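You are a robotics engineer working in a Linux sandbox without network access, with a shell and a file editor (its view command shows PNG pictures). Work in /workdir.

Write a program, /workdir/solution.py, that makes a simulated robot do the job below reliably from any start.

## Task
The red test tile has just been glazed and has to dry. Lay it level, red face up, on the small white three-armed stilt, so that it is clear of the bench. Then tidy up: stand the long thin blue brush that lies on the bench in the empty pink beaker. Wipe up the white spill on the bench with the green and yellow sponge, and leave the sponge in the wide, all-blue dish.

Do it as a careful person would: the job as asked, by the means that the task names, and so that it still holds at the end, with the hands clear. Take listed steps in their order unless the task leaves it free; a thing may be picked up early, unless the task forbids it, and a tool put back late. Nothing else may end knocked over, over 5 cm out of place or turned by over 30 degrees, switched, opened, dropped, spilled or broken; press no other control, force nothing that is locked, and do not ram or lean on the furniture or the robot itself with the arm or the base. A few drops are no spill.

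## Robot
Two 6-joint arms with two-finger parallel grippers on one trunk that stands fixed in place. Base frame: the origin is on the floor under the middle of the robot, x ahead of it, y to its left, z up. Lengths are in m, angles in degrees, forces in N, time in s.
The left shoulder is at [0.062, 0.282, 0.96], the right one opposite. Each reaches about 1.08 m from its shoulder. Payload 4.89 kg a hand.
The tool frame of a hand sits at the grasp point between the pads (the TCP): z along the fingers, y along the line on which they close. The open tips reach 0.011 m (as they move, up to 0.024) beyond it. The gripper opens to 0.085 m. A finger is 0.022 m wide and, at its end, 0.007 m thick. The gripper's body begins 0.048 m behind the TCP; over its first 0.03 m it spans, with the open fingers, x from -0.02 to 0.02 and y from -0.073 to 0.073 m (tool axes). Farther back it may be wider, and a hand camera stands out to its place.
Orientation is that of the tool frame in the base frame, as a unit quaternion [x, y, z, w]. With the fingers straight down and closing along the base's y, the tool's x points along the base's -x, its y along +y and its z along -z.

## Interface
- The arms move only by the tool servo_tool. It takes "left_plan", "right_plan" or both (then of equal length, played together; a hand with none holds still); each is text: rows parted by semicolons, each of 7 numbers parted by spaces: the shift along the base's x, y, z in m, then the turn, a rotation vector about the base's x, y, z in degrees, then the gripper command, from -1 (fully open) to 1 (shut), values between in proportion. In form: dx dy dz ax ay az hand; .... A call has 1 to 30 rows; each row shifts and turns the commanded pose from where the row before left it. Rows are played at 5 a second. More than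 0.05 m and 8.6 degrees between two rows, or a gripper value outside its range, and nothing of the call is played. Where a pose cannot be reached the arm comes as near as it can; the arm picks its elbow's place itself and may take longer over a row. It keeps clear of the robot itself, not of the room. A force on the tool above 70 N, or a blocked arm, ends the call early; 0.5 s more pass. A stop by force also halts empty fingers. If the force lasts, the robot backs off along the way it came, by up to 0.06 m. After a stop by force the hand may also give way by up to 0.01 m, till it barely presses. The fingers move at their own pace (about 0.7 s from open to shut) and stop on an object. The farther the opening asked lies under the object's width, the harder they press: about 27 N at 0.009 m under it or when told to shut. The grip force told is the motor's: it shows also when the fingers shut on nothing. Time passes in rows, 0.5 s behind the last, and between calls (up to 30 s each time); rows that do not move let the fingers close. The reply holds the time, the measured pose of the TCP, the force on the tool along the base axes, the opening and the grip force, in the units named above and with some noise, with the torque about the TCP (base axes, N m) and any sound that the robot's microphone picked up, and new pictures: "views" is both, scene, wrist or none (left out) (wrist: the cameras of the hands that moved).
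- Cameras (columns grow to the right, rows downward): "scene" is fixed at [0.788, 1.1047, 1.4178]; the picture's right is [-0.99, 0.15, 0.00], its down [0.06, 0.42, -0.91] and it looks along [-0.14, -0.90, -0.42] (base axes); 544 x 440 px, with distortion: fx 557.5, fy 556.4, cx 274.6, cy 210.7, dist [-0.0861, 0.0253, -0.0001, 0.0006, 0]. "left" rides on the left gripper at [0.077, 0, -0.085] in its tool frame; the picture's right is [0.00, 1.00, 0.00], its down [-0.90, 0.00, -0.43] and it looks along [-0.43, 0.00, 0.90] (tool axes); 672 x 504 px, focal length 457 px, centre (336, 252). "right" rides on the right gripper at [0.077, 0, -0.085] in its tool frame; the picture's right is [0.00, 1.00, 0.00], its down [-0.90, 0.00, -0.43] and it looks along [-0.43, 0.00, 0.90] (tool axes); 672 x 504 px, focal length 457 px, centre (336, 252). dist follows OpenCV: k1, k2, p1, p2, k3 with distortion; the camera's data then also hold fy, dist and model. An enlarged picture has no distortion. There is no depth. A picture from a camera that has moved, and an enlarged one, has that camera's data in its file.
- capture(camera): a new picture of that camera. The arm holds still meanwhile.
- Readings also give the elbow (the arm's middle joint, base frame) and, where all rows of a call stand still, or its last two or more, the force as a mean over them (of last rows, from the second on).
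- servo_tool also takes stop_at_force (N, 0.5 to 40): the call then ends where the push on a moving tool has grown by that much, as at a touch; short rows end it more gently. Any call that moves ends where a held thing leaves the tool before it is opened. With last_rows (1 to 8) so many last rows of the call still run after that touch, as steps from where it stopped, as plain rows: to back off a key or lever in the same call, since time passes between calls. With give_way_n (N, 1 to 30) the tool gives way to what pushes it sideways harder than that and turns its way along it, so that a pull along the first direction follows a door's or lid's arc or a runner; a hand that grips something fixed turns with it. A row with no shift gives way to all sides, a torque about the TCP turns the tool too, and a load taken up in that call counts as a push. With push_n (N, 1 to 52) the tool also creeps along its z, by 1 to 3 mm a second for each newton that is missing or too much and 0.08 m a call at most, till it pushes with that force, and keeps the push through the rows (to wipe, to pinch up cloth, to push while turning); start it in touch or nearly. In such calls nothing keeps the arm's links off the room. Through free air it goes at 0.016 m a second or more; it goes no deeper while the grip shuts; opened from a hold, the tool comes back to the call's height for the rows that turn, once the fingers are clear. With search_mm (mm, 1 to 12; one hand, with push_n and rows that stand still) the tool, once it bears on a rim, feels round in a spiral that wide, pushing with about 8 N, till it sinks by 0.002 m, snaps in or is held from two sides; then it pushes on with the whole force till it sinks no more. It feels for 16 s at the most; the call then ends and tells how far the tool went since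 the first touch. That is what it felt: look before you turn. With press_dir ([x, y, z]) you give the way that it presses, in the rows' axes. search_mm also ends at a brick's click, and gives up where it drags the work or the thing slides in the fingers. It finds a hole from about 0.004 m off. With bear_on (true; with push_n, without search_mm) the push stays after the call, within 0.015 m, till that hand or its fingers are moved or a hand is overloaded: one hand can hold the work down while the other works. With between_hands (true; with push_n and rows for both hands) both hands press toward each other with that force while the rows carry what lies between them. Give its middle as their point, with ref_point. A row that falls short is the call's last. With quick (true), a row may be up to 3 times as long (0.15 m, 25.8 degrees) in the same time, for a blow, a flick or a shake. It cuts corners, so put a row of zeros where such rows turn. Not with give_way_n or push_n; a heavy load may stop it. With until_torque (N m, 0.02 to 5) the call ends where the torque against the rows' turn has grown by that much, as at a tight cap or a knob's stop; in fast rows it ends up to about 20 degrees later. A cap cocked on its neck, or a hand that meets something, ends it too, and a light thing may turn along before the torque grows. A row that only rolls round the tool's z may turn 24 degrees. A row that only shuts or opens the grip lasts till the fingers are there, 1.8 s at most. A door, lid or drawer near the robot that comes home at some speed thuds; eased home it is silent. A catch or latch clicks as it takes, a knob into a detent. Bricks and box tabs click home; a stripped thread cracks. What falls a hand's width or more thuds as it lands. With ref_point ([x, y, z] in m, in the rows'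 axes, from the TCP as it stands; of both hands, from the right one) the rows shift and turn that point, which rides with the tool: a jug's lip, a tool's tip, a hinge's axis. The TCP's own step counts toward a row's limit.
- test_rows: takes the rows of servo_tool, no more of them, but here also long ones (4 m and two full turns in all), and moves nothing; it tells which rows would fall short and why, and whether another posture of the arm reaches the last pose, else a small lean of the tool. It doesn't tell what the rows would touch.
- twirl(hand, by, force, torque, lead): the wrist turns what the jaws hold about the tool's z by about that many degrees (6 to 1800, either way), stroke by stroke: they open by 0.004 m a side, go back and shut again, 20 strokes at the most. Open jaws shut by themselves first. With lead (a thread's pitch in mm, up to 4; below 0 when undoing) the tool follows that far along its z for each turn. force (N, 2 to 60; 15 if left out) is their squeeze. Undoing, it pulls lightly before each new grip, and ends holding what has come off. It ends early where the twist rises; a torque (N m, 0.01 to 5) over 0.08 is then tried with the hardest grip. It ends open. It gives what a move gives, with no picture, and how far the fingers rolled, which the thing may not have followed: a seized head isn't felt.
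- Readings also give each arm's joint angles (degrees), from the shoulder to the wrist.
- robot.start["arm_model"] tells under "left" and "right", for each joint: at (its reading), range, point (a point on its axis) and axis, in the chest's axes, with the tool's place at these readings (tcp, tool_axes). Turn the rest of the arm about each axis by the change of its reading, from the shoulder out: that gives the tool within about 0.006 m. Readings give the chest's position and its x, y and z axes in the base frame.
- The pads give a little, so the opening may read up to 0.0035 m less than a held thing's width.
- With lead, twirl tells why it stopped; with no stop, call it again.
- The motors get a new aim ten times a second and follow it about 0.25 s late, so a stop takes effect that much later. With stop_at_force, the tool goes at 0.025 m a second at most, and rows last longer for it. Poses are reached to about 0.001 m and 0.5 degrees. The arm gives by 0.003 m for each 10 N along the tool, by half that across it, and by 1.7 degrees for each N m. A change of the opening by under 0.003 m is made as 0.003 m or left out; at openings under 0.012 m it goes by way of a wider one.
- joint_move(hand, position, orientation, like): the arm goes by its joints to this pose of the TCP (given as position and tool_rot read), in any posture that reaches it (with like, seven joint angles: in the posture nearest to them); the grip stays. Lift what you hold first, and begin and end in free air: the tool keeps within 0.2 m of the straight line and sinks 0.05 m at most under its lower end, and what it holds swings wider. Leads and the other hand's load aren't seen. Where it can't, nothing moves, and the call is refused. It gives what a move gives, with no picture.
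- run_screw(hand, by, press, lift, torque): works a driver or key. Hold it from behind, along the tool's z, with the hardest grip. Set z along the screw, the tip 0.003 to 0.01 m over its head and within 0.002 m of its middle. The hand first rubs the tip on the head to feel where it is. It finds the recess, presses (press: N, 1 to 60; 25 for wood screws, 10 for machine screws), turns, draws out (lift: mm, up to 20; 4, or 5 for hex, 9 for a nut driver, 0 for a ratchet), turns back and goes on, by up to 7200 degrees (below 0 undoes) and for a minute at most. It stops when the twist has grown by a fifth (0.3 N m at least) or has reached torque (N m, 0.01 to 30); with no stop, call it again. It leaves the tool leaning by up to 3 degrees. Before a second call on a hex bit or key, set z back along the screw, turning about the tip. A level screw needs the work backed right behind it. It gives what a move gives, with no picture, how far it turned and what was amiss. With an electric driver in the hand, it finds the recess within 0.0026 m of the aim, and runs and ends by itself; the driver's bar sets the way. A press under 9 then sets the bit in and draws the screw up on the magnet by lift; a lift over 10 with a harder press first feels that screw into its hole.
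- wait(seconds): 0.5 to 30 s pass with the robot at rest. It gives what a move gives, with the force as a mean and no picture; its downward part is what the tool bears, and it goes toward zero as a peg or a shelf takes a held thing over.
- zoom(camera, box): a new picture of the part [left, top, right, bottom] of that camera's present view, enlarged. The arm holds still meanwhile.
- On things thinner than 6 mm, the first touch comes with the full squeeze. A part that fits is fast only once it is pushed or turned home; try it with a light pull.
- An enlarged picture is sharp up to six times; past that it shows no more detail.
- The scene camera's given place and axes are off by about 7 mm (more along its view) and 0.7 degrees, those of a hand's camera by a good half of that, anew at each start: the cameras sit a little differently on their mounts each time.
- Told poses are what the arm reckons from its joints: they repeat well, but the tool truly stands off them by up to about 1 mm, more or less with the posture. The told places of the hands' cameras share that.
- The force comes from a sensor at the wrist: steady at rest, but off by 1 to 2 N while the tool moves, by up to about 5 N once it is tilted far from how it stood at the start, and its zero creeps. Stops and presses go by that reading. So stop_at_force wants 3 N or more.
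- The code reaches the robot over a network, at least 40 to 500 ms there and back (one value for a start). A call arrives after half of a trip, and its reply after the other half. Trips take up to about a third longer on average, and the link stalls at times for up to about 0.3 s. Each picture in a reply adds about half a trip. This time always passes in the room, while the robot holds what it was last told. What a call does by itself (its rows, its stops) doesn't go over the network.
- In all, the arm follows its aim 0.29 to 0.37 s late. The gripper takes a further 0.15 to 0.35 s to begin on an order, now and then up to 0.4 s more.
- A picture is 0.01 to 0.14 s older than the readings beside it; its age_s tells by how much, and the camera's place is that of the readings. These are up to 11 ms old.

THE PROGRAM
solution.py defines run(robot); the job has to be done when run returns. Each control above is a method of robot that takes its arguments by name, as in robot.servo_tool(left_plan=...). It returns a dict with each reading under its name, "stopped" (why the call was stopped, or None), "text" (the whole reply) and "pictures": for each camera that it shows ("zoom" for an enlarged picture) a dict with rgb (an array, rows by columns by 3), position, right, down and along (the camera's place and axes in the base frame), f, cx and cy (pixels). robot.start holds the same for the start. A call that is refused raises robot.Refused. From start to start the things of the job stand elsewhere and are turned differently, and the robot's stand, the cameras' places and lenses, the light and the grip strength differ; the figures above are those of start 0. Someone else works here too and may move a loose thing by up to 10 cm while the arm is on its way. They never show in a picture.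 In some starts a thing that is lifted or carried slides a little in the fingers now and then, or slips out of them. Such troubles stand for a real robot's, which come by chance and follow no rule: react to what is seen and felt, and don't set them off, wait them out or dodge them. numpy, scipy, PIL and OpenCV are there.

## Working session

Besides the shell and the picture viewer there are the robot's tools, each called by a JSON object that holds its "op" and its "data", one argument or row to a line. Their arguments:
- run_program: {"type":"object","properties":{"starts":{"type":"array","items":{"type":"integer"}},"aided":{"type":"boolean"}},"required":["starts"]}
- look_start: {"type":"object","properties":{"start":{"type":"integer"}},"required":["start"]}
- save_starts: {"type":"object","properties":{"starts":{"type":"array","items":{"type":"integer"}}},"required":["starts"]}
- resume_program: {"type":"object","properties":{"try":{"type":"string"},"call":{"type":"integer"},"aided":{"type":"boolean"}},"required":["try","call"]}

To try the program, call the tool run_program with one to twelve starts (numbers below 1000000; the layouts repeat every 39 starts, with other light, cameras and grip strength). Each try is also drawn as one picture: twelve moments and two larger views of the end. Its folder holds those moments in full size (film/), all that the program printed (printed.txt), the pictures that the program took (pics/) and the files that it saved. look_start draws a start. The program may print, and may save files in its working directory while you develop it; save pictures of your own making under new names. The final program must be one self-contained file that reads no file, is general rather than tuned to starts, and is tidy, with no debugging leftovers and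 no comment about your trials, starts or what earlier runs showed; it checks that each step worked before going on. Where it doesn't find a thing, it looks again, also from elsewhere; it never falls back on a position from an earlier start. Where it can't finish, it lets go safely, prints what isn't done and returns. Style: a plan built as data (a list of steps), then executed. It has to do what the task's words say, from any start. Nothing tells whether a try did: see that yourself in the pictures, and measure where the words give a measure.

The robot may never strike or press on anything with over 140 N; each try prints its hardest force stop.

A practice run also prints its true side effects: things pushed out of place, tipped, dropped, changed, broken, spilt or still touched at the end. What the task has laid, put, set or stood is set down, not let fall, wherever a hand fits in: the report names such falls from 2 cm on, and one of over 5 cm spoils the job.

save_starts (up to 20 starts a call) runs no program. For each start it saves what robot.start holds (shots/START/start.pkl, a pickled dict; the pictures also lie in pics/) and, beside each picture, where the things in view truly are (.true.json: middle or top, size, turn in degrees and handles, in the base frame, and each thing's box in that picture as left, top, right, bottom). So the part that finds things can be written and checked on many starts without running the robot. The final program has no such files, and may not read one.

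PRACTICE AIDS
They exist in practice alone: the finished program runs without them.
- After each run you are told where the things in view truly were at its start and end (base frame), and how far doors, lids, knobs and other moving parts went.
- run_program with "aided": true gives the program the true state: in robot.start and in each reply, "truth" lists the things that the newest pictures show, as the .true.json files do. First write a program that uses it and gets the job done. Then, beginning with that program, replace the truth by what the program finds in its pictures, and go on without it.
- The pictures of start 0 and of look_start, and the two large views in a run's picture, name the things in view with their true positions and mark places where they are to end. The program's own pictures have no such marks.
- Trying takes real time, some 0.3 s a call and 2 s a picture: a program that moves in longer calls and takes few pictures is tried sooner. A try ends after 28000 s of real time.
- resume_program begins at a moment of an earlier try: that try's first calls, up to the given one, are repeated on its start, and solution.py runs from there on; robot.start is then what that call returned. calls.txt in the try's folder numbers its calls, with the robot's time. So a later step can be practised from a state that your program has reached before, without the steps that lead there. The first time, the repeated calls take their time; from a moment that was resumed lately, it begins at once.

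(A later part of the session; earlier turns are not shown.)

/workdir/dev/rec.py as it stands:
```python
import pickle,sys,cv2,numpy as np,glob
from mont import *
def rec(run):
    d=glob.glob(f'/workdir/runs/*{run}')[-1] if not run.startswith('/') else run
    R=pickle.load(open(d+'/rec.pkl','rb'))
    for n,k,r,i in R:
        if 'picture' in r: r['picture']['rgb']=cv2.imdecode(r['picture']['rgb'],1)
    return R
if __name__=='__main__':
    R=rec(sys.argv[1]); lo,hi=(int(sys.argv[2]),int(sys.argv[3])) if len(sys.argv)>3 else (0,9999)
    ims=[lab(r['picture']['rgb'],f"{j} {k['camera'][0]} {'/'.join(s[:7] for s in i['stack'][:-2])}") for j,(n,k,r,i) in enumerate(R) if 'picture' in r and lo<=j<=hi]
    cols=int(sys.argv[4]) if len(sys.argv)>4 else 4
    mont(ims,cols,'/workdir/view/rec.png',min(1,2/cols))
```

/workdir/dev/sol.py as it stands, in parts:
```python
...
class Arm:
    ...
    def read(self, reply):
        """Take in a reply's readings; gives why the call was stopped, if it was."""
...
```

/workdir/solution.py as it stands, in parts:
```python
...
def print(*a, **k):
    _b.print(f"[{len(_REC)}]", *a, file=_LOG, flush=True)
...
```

View /workdir/view/a.png

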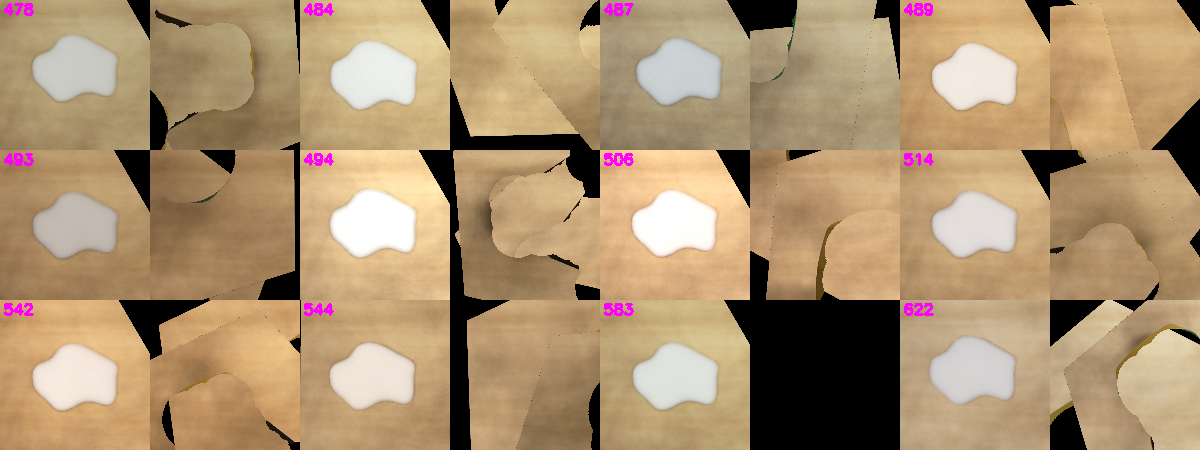

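```bash
cd /workdir/dev; cat parts/20_vision.py; awk 'length>120' sol.py | wc -l; wc -l sol.py
```

```text
# ---------------------------------------------------------------- seeing

WOOD = np.array([0.80, 0.66, 0.45], np.float32)


def ramp(value, low, high):
    return np.clip((value - low) / (high - low), 0, 1)


COLOURS = {
    "red": lambda r, g, b: ramp((r - np.maximum(g, b)) / r, 0.25, 0.65),
    "blue": lambda r, g, b: ramp((b - r) / (b + r + 0.05), 0.02, 0.34),
    "cool": lambda r, g, b: ramp((b - r) / (b + r + 0.05), -0.22, 0.12),
    "green": lambda r, g, b: ramp((g - np.maximum(r, b)) / (g + 0.03), -0.08, 0.20),
    "yellow": lambda r, g, b: ramp(1 - b / g, 0.36, 0.52) * ramp(g / r, 0.7, 0.8) * ramp(g / r, 1.2, 1.05),
    "white": lambda r, g, b: ramp(b / r, 0.62, 0.86) * ramp(b / r, 1.5, 1.2) * ramp(b, 0.35, 0.55),
    "pink": lambda r, g, b: (ramp((r - g) / (np.abs(r - b) + 0.03), 0.36, 0.54)
                             * ramp(g / r, 0.3, 0.45) * ramp(b / r, 0.95, 0.8)),
    "light": lambda r, g, b: np.log(g + b) / 0.22,
}


class View:
    """One picture, with colours taken relative to the bench's wood and what some balls hide left out."""

    def __init__(self, picture, eye_error=0.0, in_the_way=np.zeros((0, 4))):
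        self.eye = picture["position"] + eye_error
        self.axes = np.column_stack([picture[key] for key in ("right", "down", "along")])
        self.focal, self.centre = picture["f"], np.array([picture["cx"], picture["cy"]]) - 0.5
        rgb = cv2.GaussianBlur(picture["rgb"].astype(np.float32) / 255, (0, 0), 0.6) + 0.01
        self.hidden = np.zeros(rgb.shape[:2], np.uint8)
        depths = np.maximum((in_the_way[:, :3] - self.eye) @ self.axes[:, 2], 0.02)
        for pixel, radius in zip(self.project(in_the_way[:, :3]), in_the_way[:, 3] * self.focal / depths):
            cv2.circle(self.hidden, tuple(int(v) for v in pixel), int(radius * 1.1) + 2, 1, -1)
        r, g, b = np.moveaxis(rgb, -1, 0)
        woody = (r > 0.3) & (g > 0.7 * r) & (g < 1.02 * r) & (b > 0.35 * r) & (b < 0.9 * g)
        spots = self.cast(np.stack(np.indices(r.shape)[::-1], -1), BENCH)
        woody &= apart(spots, self.eye) < max(0.9, 3.5 * (self.eye[2] - BENCH - 0.15))
        self.rgb = rgb * WOOD / (np.median(rgb[woody], 0) if woody.mean() > 0.05 else WOOD)
        self.maps = {}

    def lowered(self, height):
        """The same view with the bench's level raised, for things that lie on something."""
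        view = copy(self)
        view.eye = self.eye - height * UP
        return view

    def project(self, points):
        local = (points - self.eye) @ self.axes
        return self.centre + self.focal * local[..., :2] / np.maximum(local[..., 2:], 1e-3)

    def cast(self, pixels, height):
        """Where the rays through these pixels meet a level plane."""
        rays = (pixels - self.centre) / self.focal @ self.axes[:, :2].T + self.axes[:, 2]
        return self.eye + rays * (height - self.eye[2]) / np.minimum(rays[..., 2:], -1e-3)

    def sample(self, colour, points):
        """How much of a colour shows at points; NaN where unseen."""
        if colour not in self.maps:
            amount = COLOURS[colour](*np.moveaxis(self.rgb, -1, 0))
            self.maps[colour] = np.where(self.hidden, np.nan, amount).astype(np.float32)
        pixels = np.clip(self.project(points), -10, 10000).astype(np.float32)
        rows = pixels.reshape(-1, *pixels.shape[-2:])
        return cv2.remap(self.maps[colour], rows, None, cv2.INTER_LINEAR, borderValue=np.nan).reshape(points.shape[:-1])

    def plan_view(self, colour, area, height, cell):
        """A colour seen from above over area (x0, x1, y0, y1): the cells' points and amounts."""
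        x, y = np.meshgrid(np.arange(area[0], area[1], cell), np.arange(area[2], area[3], cell))
        points = np.dstack([x, y, np.full(x.shape, BENCH + height)])
        return points, self.sample(colour, points)

    def match(self, probes, frames):
        """How well probes fit in each of the frames (-1 to 1), and the share of them in sight."""
        fits, shares = [], []
        for probe in probes:
            more, less = located(frames, probe.more), located(frames, probe.less)
            if probe.skirt:
                facing = dot(less - more, self.eye - more)[..., None] > 0
                more, less = (points - facing * probe.skirt * UP for points in (more, less))
            contrast = np.clip(self.sample(probe.colour, more) - self.sample(probe.colour, less), -1, 1)
            fits.append(np.nan_to_num(contrast).mean(-1))
            shares.append(np.isfinite(contrast).mean(-1))
        weights = [probe.weight for probe in probes]
        return np.average(fits, 0, weights), np.average(shares, 0, weights)


@dataclass
class Probe:
    """Pairs of points on a thing, one with more of a colour than the other.

    skirt is how far the colour runs down those sides that face the camera.
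    """
    colour: str
    weight: float
    more: np.ndarray
    less: np.ndarray
    skirt: float = 0.0


def edge(colour, weight, points, outward, inside, outside=None, skirt=0.0):
    """A probe across an edge, with more of the colour inside than outside."""
    more = np.vstack([points - outward * depth for depth in inside])
    less = np.vstack([points + outward * depth for depth in outside or inside])
    return Probe(colour, weight, more, less, skirt)


def outline(corners, height, count, closed=True):
    """Points along an anticlockwise polygon, and the outward direction at each."""
    corners = np.column_stack([corners, np.full(len(corners), height)])
    sides = list(zip(corners, np.roll(corners, -1, 0)))[:None if closed else -1]
    points = np.vstack([line(a, b, count + 2)[1:-1] for a, b in sides])
    outward = np.repeat([np.cross(b - a, UP) / np.linalg.norm(b - a) for a, b in sides], count, 0)
    return points, outward


def rectangle(x0, x1, half):
    return [(x1, half), (x0, half), (x0, -half), (x1, -half)]


def circle(radius, height, count=24):
    outward = turn(2, np.arange(count) * 360 / count)[:, :, 0]
    return outward * radius + UP * height, outward


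def tile_probes():
    top = TILE[2]
    label = line((-0.022, -0.006, top), (-0.022, 0.006, top), 7)
    bare = outline(rectangle(-0.035, -0.010, 0.025), top, 5, closed=False)
    return [edge("red", 4, *outline(rectangle(-0.0105, 0.0345, 0.0243), top, 5), (0.0007, 0.002, 0.004)),
            edge("light", 1, *bare, (0.0015, 0.003)),
            Probe("light", 1, np.vstack([label + (0.007, 0, 0), label - (0.007, 0, 0)]), np.vstack([label, label]))]


def stilt_probes():
    arm = outline([(0.007, -0.0035), (0.030, -0.0035), (0.030, 0.0035), (0.007, 0.0035)],
                  STILT_HEIGHT, 3, closed=False)
    arms = [np.vstack([part @ turn(2, angle).T for angle in (0, 120, 240)]) for part in arm]
    return [edge("white", 1, *arms, (0.002, 0.0035), (0.003, 0.006)),
            edge("light", 1, *arms, (0.001, 0.002, 0.0035), (0.001, 0.002, 0.004))]


def brush_probes():
    """The blue handle runs from the -x end to the dark ferrule; the bristles are at +x."""
    def across(colour, weight, start, end, count):
        axis = np.tile(line((start, 0, BRUSH_RADIUS), (end, 0, BRUSH_RADIUS), count), (2, 1))
        outward = np.repeat([(0, 1, 0), (0, -1, 0)], count, 0)
        return edge(colour, weight, axis, outward, (0, -0.001), (0.007, 0.005))

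    ferrule = across("light", 1, 0.058, 0.076, 4)
    ends = np.array([(-0.1, 0, BRUSH_RADIUS), (0.053, 0, BRUSH_RADIUS)])
    return [across("cool", 3, -0.096, 0.049, 12), across("blue", 2, -0.07, 0.049, 8),
            edge("blue", 1, ends, np.array([(-1, 0, 0), (1, 0, 0)]), (0.001, 0.002, 0.004, 0.007, 0.012)),
            Probe("light", 1, ferrule.less, ferrule.more)]


def beaker_probes():
    rim = circle(BEAKER_RADIUS - 0.003, BEAKER_HEIGHT)
    return [edge("light", 3, *rim, (0.001, 0), (-0.004, -0.007)),
            edge("light", 1, *rim, (0,), (0.005,)),
            edge("pink", 2, *rim, (0.008, 0.025), (0.012, 0.025))]


def beaker_side_probes():
    """The beaker seen aslant from afar, with x pointing away from the camera."""
    rim = circle(BEAKER_RADIUS - 0.002, BEAKER_HEIGHT)[0]
    walls = mirrored(((0, 0.041, 0.03), (0, BEAKER_RADIUS, 0.095), (0, 1, 0)))
    foot, outward = circle(0.034, 0, 48)
    return [Probe("light", 2, np.vstack([rim, rim]), np.vstack([rim - 0.004 * UP, rim - 0.008 * UP])),
            edge("pink", 2, *walls, (0.002, 0.004, 0.008)),
            edge("pink", 1, foot[outward[:, 0] < -0.7], -UP, (0.003, 0.006, 0.012))]


def face_probes(colour, size, skirt=0.0):
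    corners = rectangle(-size[0] / 2, size[0] / 2, size[1] / 2)
    return [edge(colour, 1, *outline(corners, size[2], 5), (0.001, 0.003, 0.007), skirt=skirt)]


def standing_probes(length, top):
    """The sponge on one of its narrow sides, with its green face toward +y."""
    x, y = length / 2, SPONGE[2] / 2
    seam = y - SCOURER
    yellow = outline([(-x, seam), (-x, -y), (x, -y), (x, seam)], top, 5, closed=False)
    green = outline([(x, seam), (x, y), (-x, y), (-x, seam)], top, 5, closed=False)
    between = line((0.005 - x, seam, top), (x - 0.005, seam, top), 9)
    return [edge("yellow", 1, *yellow, (0.001, 0.003, 0.007), skirt=top),
            edge("green", 1, *green, (0.001, 0.003), skirt=top),
            edge("green", 1, between, np.array([0, -1, 0]), (0.001, 0.003)),
            edge("yellow", 1, between, np.array([0, 1, 0]), (0.001, 0.003))]


def mirrored(*edges):
    """Points along edges (start, end, outward) and their mirror images in y, with directions."""
    sides = [np.array([1, side, 1]) for side in (-1, 1)]
    return (np.vstack([line(start, end, 6) * side for side in sides for start, end, _ in edges]),
            np.repeat([outward * side for side in sides for _, _, outward in edges], 6, 0))


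def extruder_probes():
    """The feet and the top plate of the blue stand, about the middle of its front edge."""
    feet = mirrored(((0.005, 0.081, 0.003), (0.08, 0.081, 0.003), (0, 1, 0)),
                    ((0, 0.056, 0.002), (0, 0.078, 0.002), (-1, 0, 0)),
                    ((0.003, 0.053, 0), (0.04, 0.053, 0), (0, -1, 0)))
    plate = mirrored(((0, 0.02, 0.107), (0, 0.045, 0.107), (0, 0, -1)),
                     ((0.03, 0.061, 0.118), (0.15, 0.061, 0.118), (0, 1, 0)))
    return [edge("cool", 2, *feet, (0.001, 0.003, 0.005), (0.001, 0.003, 0.008)),
            edge("blue", 1, *plate, (0.001, 0.003, 0.006))]


@dataclass
class Shape:
    """How a thing looks: a patch of colour to seed the search, and probes to confirm it."""
    probes: list
    colour: str
    height: float
    patch: float
    yaws: tuple = (0,)
    along: tuple = (-0.004, 0, 0.004)
    across: tuple = (-0.004, 0, 0.004)
    width: float = 0.25
    enough: float = 0.5


WIDE = tuple(np.arange(-0.03, 0.031, 0.003))
SHAPES = {
    "tile": Shape(tile_probes(), "red", TILE[2], 0.018, range(0, 360, 10), (-0.016, -0.012, -0.008), enough=0.55),
    "stilt": Shape(stilt_probes(), "white", STILT_HEIGHT, 0.007, range(0, 120, 8), width=0.022, enough=0.6),
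    "brush": Shape(brush_probes(), "cool", BRUSH_RADIUS, 0.002, range(0, 360, 2),
                   tuple(np.arange(-0.04, 0.091, 0.01)), (0,), width=0.016, enough=0.6),
    "beaker": Shape(beaker_probes(), "pink", BEAKER_HEIGHT, 0.025, along=WIDE, across=WIDE, enough=0.45),
    "sponge": Shape(face_probes("green", SPONGE, skirt=SCOURER), "green", SPONGE[2], 0.022,
                    range(0, 180, 10), WIDE[6:15:2], WIDE[6:15:2]),
    "sponge upturned": Shape(face_probes("yellow", SPONGE, skirt=SPONGE[2] - SCOURER), "yellow", SPONGE[2], 0.022,
                             range(0, 180, 10), WIDE[6:15:2], WIDE[6:15:2]),
    **{look: Shape(standing_probes(length, top), "yellow", top, 0.014, range(0, 360, 10), WIDE[::3], WIDE[::2])
       for look, (length, top) in STANDING.items()},
    "dish": Shape([edge("blue", 1, *circle(DISH_RADIUS - 0.002, DISH_HEIGHT), (0.001, 0.003, 0.008))],
                  "blue", DISH_HEIGHT, 0.045, along=WIDE, across=WIDE, enough=0.4),
    "pan": Shape([edge("blue", 1, *circle(0.024, 0.02), (0.001, 0.003, 0.006))], "blue", 0.02, 0.016),
    "plaque": Shape(face_probes("cool", (0.058, 0.058, 0.004)), "cool", 0.004, 0.022, range(0, 90, 10), enough=0.45),
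    "spill": Shape([Probe("white", 1, circle(0.036, 0)[0], circle(0.068, 0)[0]),
                    Probe("white", 1, circle(0.028, 0)[0], circle(0.06, 0)[0])], "white", 0, 0.03, enough=0.4),
    "extruder": Shape(extruder_probes(), "blue", 0, 0.02, along=tuple(np.arange(-0.25, 0.02, 0.005)),
                      across=tuple(np.arange(-0.12, 0.121, 0.005)), enough=0.35),
}


def find(shape, view, area, seeds=10):
    """The place in area (x0, x1, y0, y1) where a shape fits a view best, and its score."""
    cell = float(np.clip(shape.patch / 3, 0.0015, 0.005))
    points, amount = view.plan_view(shape.colour, area, shape.height, cell)
    amount = np.nan_to_num(amount)
    patch = shape.patch / cell
    amount = cv2.morphologyEx(amount, cv2.MORPH_TOPHAT, np.ones((int(shape.width / cell),) * 2, np.uint8))
    blobs = cv2.GaussianBlur(amount, (0, 0), patch) - cv2.GaussianBlur(amount, (0, 0), 2.5 * patch)
    peaks = (blobs == ndimage.maximum_filter(blobs, int(0.03 / cell))) & (blobs > 0.04)
    offsets = grid(shape.along, shape.across, shape.yaws)
    offsets[:, :2] = (turn(2, offsets[:, 2])[:, :2, :2] @ offsets[:, :2, None])[..., 0]

    best = None, 0.0
    for seed in points[peaks][np.argsort(-blobs[peaks])[:seeds]]:
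        places = offsets + (seed[0], seed[1], 0)
        for start in places[np.argsort(-view.match(shape.probes, bench_frame(places))[0])[:3]]:
            fit = refit(shape, view, start)
            if fit[1] > best[1] and area[0] < fit[0][0] < area[1] and area[2] < fit[0][1] < area[3]:
                best = fit
    return best


def recognise(name, view, area):
    """Of the ways that a thing may lie, the one that fits a view best, with its place and score."""
    return max(((look, *find(shape, view, area)) for look, shape in SHAPES.items() if look.split()[0] == name),
               key=lambda sighting: sighting[2])


def refit(shape, view, place):
    """The best place for a shape close to the given one, and its score."""
    return climb(lambda places: view.match(shape.probes, bench_frame(places))[0],
                 place, (0.004, 0.004, 4 if len(shape.yaws) > 1 else 0), rounds=5)


def fit_in_sight(shape, view, place):
    """How well that part of a shape fits which is in sight; a small part counts for less."""
    score, share = view.match(shape.probes, bench_frame(place))
    return score / max(share, 0.55)


def fit_in_space(shape, views, guess, pivot, steps):
    """The best frame for a shape near a guess, and its score.

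    steps tells along and about which of the pivot frame's axes the shape is free to move.
    """
    def frames(moves):
        axes = Rotation.from_rotvec(moves[..., 3:], degrees=True).as_matrix()
        return pivot @ frame(axes, moves[..., :3]) @ np.linalg.inv(pivot) @ guess

    move, score = climb(lambda moves: np.mean([view.match(shape.probes, frames(moves))[0] for view in views], 0),
                        np.zeros(6), steps, rounds=5)
    return frames(move), score


class Lookout:
    """Follows the beaker with the fixed camera, which tells a shift far better than a place."""
    SHAPE = Shape(beaker_side_probes(), "pink", BEAKER_HEIGHT, 0.025, enough=0.45)

    def __init__(self, robot):
        self.robot, self.camera = robot, View(robot.start["pictures"]["scene"])
        self.sighting = self.place = None

    def sight(self, near):
        """Where the beaker seems to stand, close to a place; None if it is hidden."""
        span = np.arange(-0.2, 0.201, 0.005)
        bearing = np.degrees(np.arctan2(*(near - self.camera.eye)[1::-1]))
        places = grid(span + near[0], span + near[1], (bearing,))
        pixels = self.camera.project(grid(*around(near, 0.15).reshape(2, 2), (BENCH, BENCH + BEAKER_HEIGHT)))
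        box = np.clip([pixels.min(0), pixels.max(0)], 0, self.camera.rgb.shape[1::-1]).astype(int)
        if np.diff(box, axis=0).min() < 30:
            return None
        view = View(self.robot.zoom(camera="scene", box=box.ravel().tolist())["pictures"]["zoom"])
        scores = view.match(self.SHAPE.probes, bench_frame(places))[0]
        place, score = refit(self.SHAPE, view, places[np.argmax(scores)])
        return place * (1, 1, 0) if score > self.SHAPE.enough else None

    def follow(self, place):
        """The beaker's place now, given where it is thought to be."""
        sighting = self.sight(place if self.sighting is None else self.sighting)
        if sighting is not None:
            if self.sighting is not None and apart(sighting, self.sighting) > 0.025:
                shown = self.place + sighting - self.sighting
                place = shown if apart(shown, place) > 0.025 else place
            self.sighting, self.place = sighting, place
        return place


def mount_error(pictures, tool):
    """How far a hand camera sits from its told place, from where its open fingers show."""
    bright = np.max([picture["rgb"].max(-1) for picture in pictures], 0).astype(np.float32)
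    bright = np.log(cv2.GaussianBlur(bright, (0, 0), 1.0) + 20)
    picture = pictures[-1]
    axes = tool[:3, :3].T @ np.column_stack([picture[key] for key in ("right", "down", "along")])
    eye = (picture["position"] - tool[:3, 3]) @ tool[:3, :3]
    half, tip = OPEN / 2, tip_reach(OPEN)
    fingers = mirrored(((0.011, half + 0.002, tip), (0.011, half + 0.006, tip), (0, 0, 1)),
                       ((0.007, half, tip), (-0.007, half, tip), (0, -1, 0)),
                       ((-0.011, half, tip - 0.004), (-0.011, half, tip - 0.02), (0, -1, 0)))
    outline_probe = edge("light", 1, *fingers, (0.0002, 0.0005, 0.001))

    def score(errors):
        def level(points):
            local = (points - eye - errors[:, None]) @ axes
            pixels = (picture["cx"] - 0.5, picture["cy"] - 0.5) + picture["f"] * local[..., :2] / local[..., 2:]
            return cv2.remap(bright, pixels.astype(np.float32), None, cv2.INTER_LINEAR)
        return np.clip(level(outline_probe.less) - level(outline_probe.more), -0.6, 0.6).mean(-1)

    errors = grid(*[np.arange(-0.011, 0.0111, 0.001)] * 3)
    error, fit = climb(score, errors[np.argmax(score(errors))], [0.0005] * 3, rounds=3)
    return error if fit > 0.3 else np.zeros(3)


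0
1750 sol.py
```

{"op": "run_program", "data": {
  "starts": [583,661,700,652,691,651]
}}

```text
start 583: the program ran to its end; ended at 356 s after 213 calls; force stops 0; side effects: none; picture: runs/045_start583/film.png
truly, at the start (base frame, m): glaze test tile middle [0.765, 0.159, 0.884], turned -113.0 degrees; kiln stilt middle [0.696, 0.067, 0.884], turned 89.0 degrees; underglaze brush middle [0.856, 0.001, 0.884], turned -78.0 degrees; bisque beaker middle [0.669, 0.331, 0.932], turned 33.0 degrees; sponge middle [1.031, 0.015, 0.896]; stoneware dish middle [0.754, -0.456, 0.895], turned -81.0 degrees; underglaze pan middle [0.694, -0.33, 0.89], turned -90.0 degrees; clay slug middle [0.63, -0.5, 0.902], turned -90.0 degrees; clay scrap middle [0.7, -0.6, 0.907], turned -90.0 degrees
truly, at the end (base frame, m): glaze test tile middle [0.696, 0.06, 0.892], turned -121.0 degrees; kiln stilt middle [0.696, 0.067, 0.884], turned 89.0 degrees; underglaze brush middle [0.662, 0.305, 0.972], turned -109.0 degrees; bisque beaker middle [0.669, 0.331, 0.932], turned 33.0 degrees; sponge middle [0.754, -0.454, 0.907]; stoneware dish middle [0.754, -0.456, 0.895], turned -81.0 degrees; clay slug middle [0.63, -0.5, 0.902], turned -90.0 degrees
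truly, parts that move: clay extruder ram slides from 0 (shut) to 75 (open) mm: -0 at the start, -0 to -0 on the way, -0 at the end; clay extruder lever turns from 0 (shut) to 70 (open) degrees: -0 at the start, -0 to -0 on the way, -0 at the end; clay bench stamps drawer slides from 0 (shut) to 317 (open) mm: 0 at the start, 0 to 0 on the way, 0 at the end; tile press lever turns from 0 (shut) to 70 (open) degrees: -0 at the start, -0 to -0 on the way, -0 at the end; tile press ram slides from 0 (shut) to 60 (open) mm: -0 at the start, -0 to -0 on the way, -0 at the end; pug mill lid turns from 0 (shut) to 100 (open) degrees: -0 at the start, -0 to -0 on the way, -0 at the end; banding wheel top turns from 0 (shut) to 360 (open) degrees: -0 at the start, -0 to -0 on the way, -0 at the end; clay bench cloths drawer slides from 0 (shut) to 317 (open) mm: 0 at the start, 0 to 0 on the way, 0 at the end

start 661: the program ran to its end; ended at 385 s after 244 calls; force stops 0; side effects: none; picture: runs/045_start661/film.png
truly, at the start (base frame, m): glaze test tile middle [0.765, 0.159, 0.884], turned -113.0 degrees; kiln stilt middle [0.696, 0.067, 0.884], turned 89.0 degrees; underglaze brush middle [0.856, 0.001, 0.884], turned -78.0 degrees; bisque beaker middle [0.669, 0.331, 0.932], turned 33.0 degrees; sponge middle [1.031, 0.015, 0.896]; stoneware dish middle [0.754, -0.456, 0.895], turned -81.0 degrees; underglaze pan middle [0.694, -0.33, 0.89], turned -90.0 degrees; clay slug middle [0.63, -0.5, 0.902], turned -90.0 degrees; powdered enamel plaque middle [0.664, 0.23, 0.882], turned -80.0 degrees
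truly, at the end (base frame, m): glaze test tile middle [0.694, 0.06, 0.892], turned -120.0 degrees; underglaze brush middle [0.695, 0.326, 0.972], turned -12.0 degrees; bisque beaker middle [0.669, 0.331, 0.932], turned 33.0 degrees; sponge middle [0.754, -0.457, 0.907]; stoneware dish middle [0.754, -0.456, 0.895], turned -81.0 degrees; clay slug middle [0.63, -0.5, 0.902], turned -90.0 degrees
truly, parts that move: clay extruder ram slides from 0 (shut) to 75 (open) mm: -0 at the start, -0 to -0 on the way, -0 at the end; clay extruder lever turns from 0 (shut) to 70 (open) degrees: -0 at the start, -0 to -0 on the way, -0 at the end; clay bench stamps drawer slides from 0 (shut) to 317 (open) mm: 0 at the start, 0 to 0 on the way, 0 at the end; tile press lever turns from 0 (shut) to 70 (open) degrees: -0 at the start, -0 to -0 on the way, -0 at the end; tile press ram slides from 0 (shut) to 60 (open) mm: -0 at the start, -0 to -0 on the way, -0 at the end; pug mill lid turns from 0 (shut) to 100 (open) degrees: -0 at the start, -0 to -0 on the way, -0 at the end; banding wheel top turns from 0 (shut) to 360 (open) degrees: -0 at the start, -0 to -0 on the way, -0 at the end; clay bench cloths drawer slides from 0 (shut) to 317 (open) mm: 0 at the start, 0 to 0 on the way, 0 at the end

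start 700: the program ran to its end; ended at 368 s after 201 calls; force stops 0; side effects: none; picture: runs/045_start700/film.png
truly, at the start (base frame, m): glaze test tile middle [0.765, 0.159, 0.884], turned -113.0 degrees; kiln stilt middle [0.696, 0.067, 0.884], turned 89.0 degrees; underglaze brush middle [0.856, 0.001, 0.884], turned -78.0 degrees; bisque beaker middle [0.669, 0.331, 0.932], turned 33.0 degrees; sponge middle [1.031, 0.015, 0.896]; stoneware dish middle [0.754, -0.456, 0.895], turned -81.0 degrees; underglaze pan middle [0.694, -0.33, 0.89], turned -90.0 degrees; powdered enamel plaque middle [0.664, 0.23, 0.882], turned -80.0 degrees; clay slug middle [0.63, -0.5, 0.902], turned -90.0 degrees
truly, at the end (base frame, m): glaze test tile middle [0.696, 0.061, 0.892], turned -120.0 degrees; kiln stilt middle [0.696, 0.067, 0.884], turned 89.0 degrees; underglaze brush middle [0.694, 0.323, 0.973], turned -25.0 degrees; bisque beaker middle [0.669, 0.331, 0.932], turned 33.0 degrees; sponge middle [0.755, -0.456, 0.907]; stoneware dish middle [0.754, -0.456, 0.895], turned -81.0 degrees; clay slug middle [0.63, -0.5, 0.902], turned -90.0 degrees
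truly, parts that move: clay extruder ram slides from 0 (shut) to 75 (open) mm: -0 at the start, -0 to -0 on the way, -0 at the end; clay extruder lever turns from 0 (shut) to 70 (open) degrees: -0 at the start, -0 to -0 on the way, -0 at the end; clay bench stamps drawer slides from 0 (shut) to 317 (open) mm: 0 at the start, 0 to 0 on the way, 0 at the end; tile press lever turns from 0 (shut) to 70 (open) degrees: -0 at the start, -0 to -0 on the way, -0 at the end; tile press ram slides from 0 (shut) to 60 (open) mm: -0 at the start, -0 to -0 on the way, -0 at the end; pug mill lid turns from 0 (shut) to 100 (open) degrees: -0 at the start, -0 to -0 on the way, -0 at the end; banding wheel top turns from 0 (shut) to 360 (open) degrees: -0 at the start, -0 to -0 on the way, -0 at the end; clay bench cloths drawer slides from 0 (shut) to 317 (open) mm: 0 at the start, 0 to 0 on the way, 0 at the end

start 652: the program ran to its end; ended at 376 s after 230 calls; force stops 0; side effects: none; picture: runs/045_start652/film.png
truly, at the start (base frame, m): glaze test tile middle [0.415, -0.012, 0.884], turned -159.0 degrees; kiln stilt middle [0.344, 0.071, 0.884], turned 77.0 degrees; underglaze brush middle [0.548, 0.124, 0.884], turned 69.0 degrees; bisque beaker middle [0.452, 0.448, 0.932], turned 86.0 degrees; sponge middle [0.852, -0.023, 0.896]; stoneware dish middle [0.62, -0.34, 0.895], turned 5.0 degrees; tile press lever middle [0.743, 0.058, 1.233], turned to -0.0 degrees (shut 0.0, open 70.0); powdered enamel plaque middle [0.45, 0.18, 0.882], turned -80.0 degrees; clay extruder lever middle [0.751, -0.222, 1.328], turned to -0.0 degrees (shut 0.0, open 70.0); tile press ram middle [0.765, 0.1, 1.009], slid to -0.0 (shut 0.0, open 0.06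); clay extruder ram middle [0.76, -0.18, 1.156], slid to -0.0 (shut 0.0, open 0.075)
truly, at the end (base frame, m): glaze test tile middle [0.345, 0.063, 0.892], turned 180.0 degrees; underglaze brush middle [0.443, 0.472, 0.973], turned 117.0 degrees; bisque beaker middle [0.452, 0.448, 0.932], turned 86.0 degrees; sponge middle [0.621, -0.342, 0.907]; stoneware dish middle [0.62, -0.34, 0.895], turned 5.0 degrees; clay slug middle [0.38, -0.55, 0.902], turned -90.0 degrees; underglaze pan middle [0.48, -0.38, 0.89], turned -90.0 degrees; clay scrap middle [0.45, -0.65, 0.907], turned -90.0 degrees
truly, parts that move: tile press lever turns from 0 (shut) to 70 (open) degrees: -0 at the start, -0 to -0 on the way, -0 at the end; clay extruder lever turns from 0 (shut) to 70 (open) degrees: -0 at the start, -0 to -0 on the way, -0 at the end; tile press ram slides from 0 (shut) to 60 (open) mm: -0 at the start, -0 to -0 on the way, -0 at the end; clay extruder ram slides from 0 (shut) to 75 (open) mm: -0 at the start, -0 to -0 on the way, -0 at the end; pug mill lid turns from 0 (shut) to 100 (open) degrees: -0 at the start, -0 to -0 on the way, -0 at the end; banding wheel top turns from 0 (shut) to 360 (open) degrees: -0 at the start, -0 to -0 on the way, -0 at the end; clay bench cloths drawer slides from 0 (shut) to 317 (open) mm: 0 at the start, 0 to 0 on the way, 0 at the end; clay bench tools drawer slides from 0 (shut) to 317 (open) mm: 0 at the start, 0 to 0 on the way, 0 at the end

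start 691: the program ran to its end; ended at 335 s after 195 calls; force stops 0; side effects: none; picture: runs/045_start691/film.png
truly, at the start (base frame, m): glaze test tile middle [0.415, -0.012, 0.884], turned -159.0 degrees; kiln stilt middle [0.344, 0.071, 0.884], turned 77.0 degrees; underglaze brush middle [0.548, 0.124, 0.884], turned 69.0 degrees; bisque beaker middle [0.452, 0.448, 0.932], turned 86.0 degrees; sponge middle [0.852, -0.023, 0.896]; stoneware dish middle [0.62, -0.34, 0.895], turned 5.0 degrees; tile press lever middle [0.743, 0.058, 1.233], turned to -0.0 degrees (shut 0.0, open 70.0); powdered enamel plaque middle [0.45, 0.18, 0.882], turned -80.0 degrees; tile press ram middle [0.765, 0.1, 1.009], slid to -0.0 (shut 0.0, open 0.06); clay extruder lever middle [0.751, -0.222, 1.328], turned to -0.0 degrees (shut 0.0, open 70.0); clay extruder ram middle [0.76, -0.18, 1.156], slid to -0.0 (shut 0.0, open 0.075)
truly, at the end (base frame, m): glaze test tile middle [0.342, 0.062, 0.892], turned 180.0 degrees; underglaze brush middle [0.453, 0.474, 0.973], turned 91.0 degrees; bisque beaker middle [0.452, 0.448, 0.932], turned 86.0 degrees; sponge middle [0.62, -0.337, 0.907]; stoneware dish middle [0.62, -0.34, 0.895], turned 4.0 degrees; clay slug middle [0.38, -0.55, 0.902], turned -90.0 degrees; underglaze pan middle [0.48, -0.38, 0.89], turned -90.0 degrees; clay scrap middle [0.45, -0.65, 0.907], turned -90.0 degrees; stoneware clay lump middle [0.45, 0.7, 0.934]; terracotta clay lump middle [0.6, 0.68, 0.934]
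truly, parts that move: tile press lever turns from 0 (shut) to 70 (open) degrees: -0 at the start, -0 to -0 on the way, -0 at the end; tile press ram slides from 0 (shut) to 60 (open) mm: -0 at the start, -0 to -0 on the way, -0 at the end; clay extruder lever turns from 0 (shut) to 70 (open) degrees: -0 at the start, -0 to -0 on the way, -0 at the end; clay extruder ram slides from 0 (shut) to 75 (open) mm: -0 at the start, -0 to -0 on the way, -0 at the end; pug mill lid turns from 0 (shut) to 100 (open) degrees: -0 at the start, -0 to -0 on the way, -0 at the end; banding wheel top turns from 0 (shut) to 360 (open) degrees: -0 at the start, -0 to -0 on the way, -0 at the end; clay bench cloths drawer slides from 0 (shut) to 317 (open) mm: 0 at the start, 0 to 0 on the way, 0 at the end; clay bench tools drawer slides from 0 (shut) to 317 (open) mm: 0 at the start, 0 to 0 on the way, 0 at the end

start 651: the program ran to its end; ended at 429 s after 240 calls; force stops 0; side effects: none; picture: runs/045_start651/film.png
truly, at the start (base frame, m): glaze test tile middle [0.659, 0.106, 0.884], turned 66.0 degrees; kiln stilt middle [0.806, 0.301, 0.884], turned -178.0 degrees; underglaze brush middle [0.916, 0.269, 0.884], turned 75.0 degrees; bisque beaker middle [0.727, 0.402, 0.932], turned 58.0 degrees; sponge middle [1.027, 0.073, 0.896]; stoneware dish middle [0.834, -0.326, 0.895], turned -89.0 degrees; underglaze pan middle [0.719, -0.28, 0.89], turned -90.0 degrees
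truly, at the end (base frame, m): glaze test tile middle [0.813, 0.301, 0.892], turned 75.0 degrees; kiln stilt middle [0.806, 0.301, 0.884], turned -178.0 degrees; underglaze brush middle [0.731, 0.377, 0.974], turned -87.0 degrees; bisque beaker middle [0.727, 0.402, 0.932], turned 58.0 degrees; sponge middle [0.837, -0.326, 0.907]; stoneware dish middle [0.834, -0.326, 0.895], turned -89.0 degrees; clay slug middle [0.63, -0.45, 0.902], turned -90.0 degrees
truly, parts that move: clay extruder ram slides from 0 (shut) to 75 (open) mm: -0 at the start, -0 to -0 on the way, -0 at the end; clay extruder lever turns from 0 (shut) to 70 (open) degrees: -0 at the start, -0 to -0 on the way, -0 at the end; clay bench stamps drawer slides from 0 (shut) to 317 (open) mm: 0 at the start, 0 to 0 on the way, 0 at the end; tile press lever turns from 0 (shut) to 70 (open) degrees: -0 at the start, -0 to -0 on the way, -0 at the end; tile press ram slides from 0 (shut) to 60 (open) mm: -0 at the start, -0 to -0 on the way, -0 at the end; banding wheel top turns from 0 (shut) to 360 (open) degrees: -0 at the start, -0 to -0 on the way, -0 at the end; pug mill power switch turns from 0 (shut) to 50 (open) degrees: -0 at the start, -0 to -0 on the way, -0 at the end
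```

```bash
cd /workdir/dev; for d in ../runs/045_start*/; do echo == $d; cut -c1-200 $d/log.txt; done; python tspill.py 045
```

```text
== ../runs/045_start583/
[64] pick ['tile'] True
[95] pick ['brush'] True
[162] bring_closer ['sponge']   [-0.026, 0.144, 21.75]
[177] pick ['sponge'] True
[213] calls 213 pics 34 real 1568 cpu 22 clock [356.4]
== ../runs/045_start651/
[60] pick ['tile'] True
[118] pick ['brush'] True
[177] tug [] False
[183] haul ['sponge'] 
[189] bring_closer ['sponge']   [-0.101, 0.095, 45.25]
[203] pick ['sponge'] True
[240] calls 240 pics 34 real 1848 cpu 25 clock [429.3]
== ../runs/045_start652/
[60] pick ['tile'] True
[90] STOPPED stopped in row 6 (right hand): the held thing left the tool; the commanded pose is now the measured one ['carry_out', 'attempt', 'put', 'hold', 'g', 'pick', 'move', 'glide', 'play']
[90] Trouble: the right hand did not get to its pose (stopped in row 6 (right hand): the held thing left the tool; the commanded pose is now the measured one).
[112] pick ['brush'] True
[167] tug [] False
[174] haul ['sponge'] 
[180] bring_closer ['sponge']   [-0.027, 0.13, 2.5]
[194] pick ['sponge'] True
[230] calls 230 pics 37 real 1792 cpu 25 clock [376.4]
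== ../runs/045_start661/
[65] pick ['tile'] True
[102] pick ['brush'] True
[155] STOPPED stopped in row 14 (right hand): the held thing left the tool; the commanded pose is now the measured one ['carry_out', 'attempt', 'wipe', 'hold', 'g', 'bring_closer', 'draw_out', 'trail'
[162] bring_closer ['sponge']  on end [0.036, 0.122, 156.75]
[183] bring_closer ['sponge']  on end [-0.079, 0.148, 157.75]
[192] push_over [] 
[195] bring_closer ['sponge']   [-0.052, 0.21, 68.0]
[208] pick ['sponge'] True
[244] calls 244 pics 39 real 1663 cpu 26 clock [385.4]
== ../runs/045_start691/
[58] pick ['tile'] True
[89] pick ['brush'] True
[131] tug [] False
[139] haul ['sponge'] 
[145] bring_closer ['sponge']   [-0.057, 0.176, 54.5]
[159] pick ['sponge'] True
[195] calls 195 pics 34 real 1558 cpu 21 clock [335.5]
== ../runs/045_start700/
[65] pick ['tile'] True
[98] pick ['brush'] True
[151] bring_closer ['sponge']   [-0.107, 0.14, 22.75]
[165] pick ['sponge'] True
[201] calls 201 pics 34 real 1319 cpu 21 clock [368.1]
```

View /workdir/view/a.png

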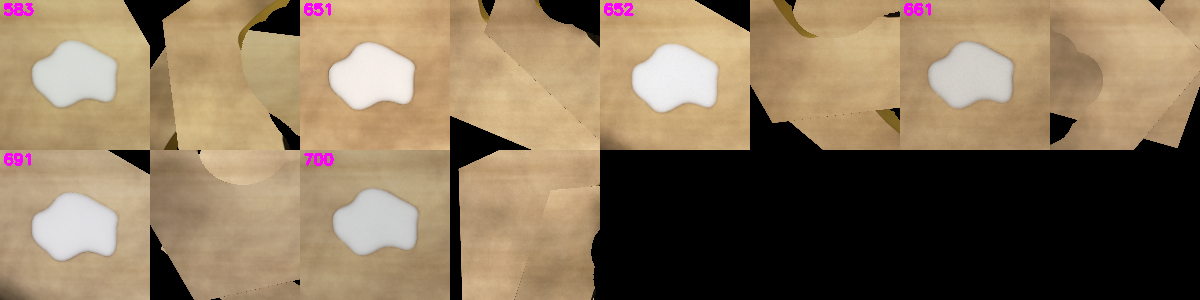

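```bash
cd /workdir; cp dev/sol.py solution.py; cp dev/sol.py dev/sol_046.py; python - <<'E'
import ast,re,collections
src=open('solution.py').read(); t=ast.parse(src)
names=collections.Counter(re.findall(r'[A-Za-z_][A-Za-z_0-9]*',src))
defs=set()
for n in ast.walk(t):
    if isinstance(n,(ast.FunctionDef,ast.ClassDef)): defs.add(n.name)
    if isinstance(n,ast.Name) and isinstance(n.ctx,ast.Store): defs.add(n.id)
    if isinstance(n,ast.Attribute) and isinstance(n.ctx,ast.Store): defs.add(n.attr)
    if isinstance(n,ast.alias): defs.add(n.asname or n.name)
print('once:',[d for d in defs if names[d]<2])
for f in ast.walk(t):
    if isinstance(f,ast.FunctionDef):
        st={n.id for n in ast.walk(f) if isinstance(n,ast.Name) and isinstance(n.ctx,ast.Store)}|{a.arg for a in f.args.args}
        ld={n.id for n in ast.walk(f) if isinstance(n,ast.Name) and isinstance(n.ctx,ast.Load)}
        u=st-ld-{'_','self'}
        if u: print(f.name,u)
E
grep -n -i -E 'open\(|pickle|truth|print\(|trial|debug|TODO' solution.py; grep -n '#' solution.py
```

```text
once: ['run']
is_clean {'base', 'name'}
1719:        print(f"Trouble: {trouble}.")
1746:            print(f"Not done: {step.aim}.")
37:# ---------------------------------------------------------------- geometry
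144:# ---------------------------------------------------------------- the shape of hands and arms
262:# ---------------------------------------------------------------- seeing
620:# ---------------------------------------------------------------- the workshop
637:# The fittings of the bench, measured from the middle of the extruder's front edge.
639:    # extruder
643:    # tile press
649:    # banding wheel, pug mill, wedging slab with its lumps and jars, clay scraps, back board
814:# ---------------------------------------------------------------- moving an arm
921:# ---------------------------------------------------------------- choosing grips and viewpoints
1217:# ---------------------------------------------------------------- the work
1246:    # ---- getting about
1277:    # ---- looking
1397:    # ---- taking hold
1546:    # ---- putting down
1621:    # ---- wiping
1660:    # ---- checking the results
1694:# ---------------------------------------------------------------- the plan
```

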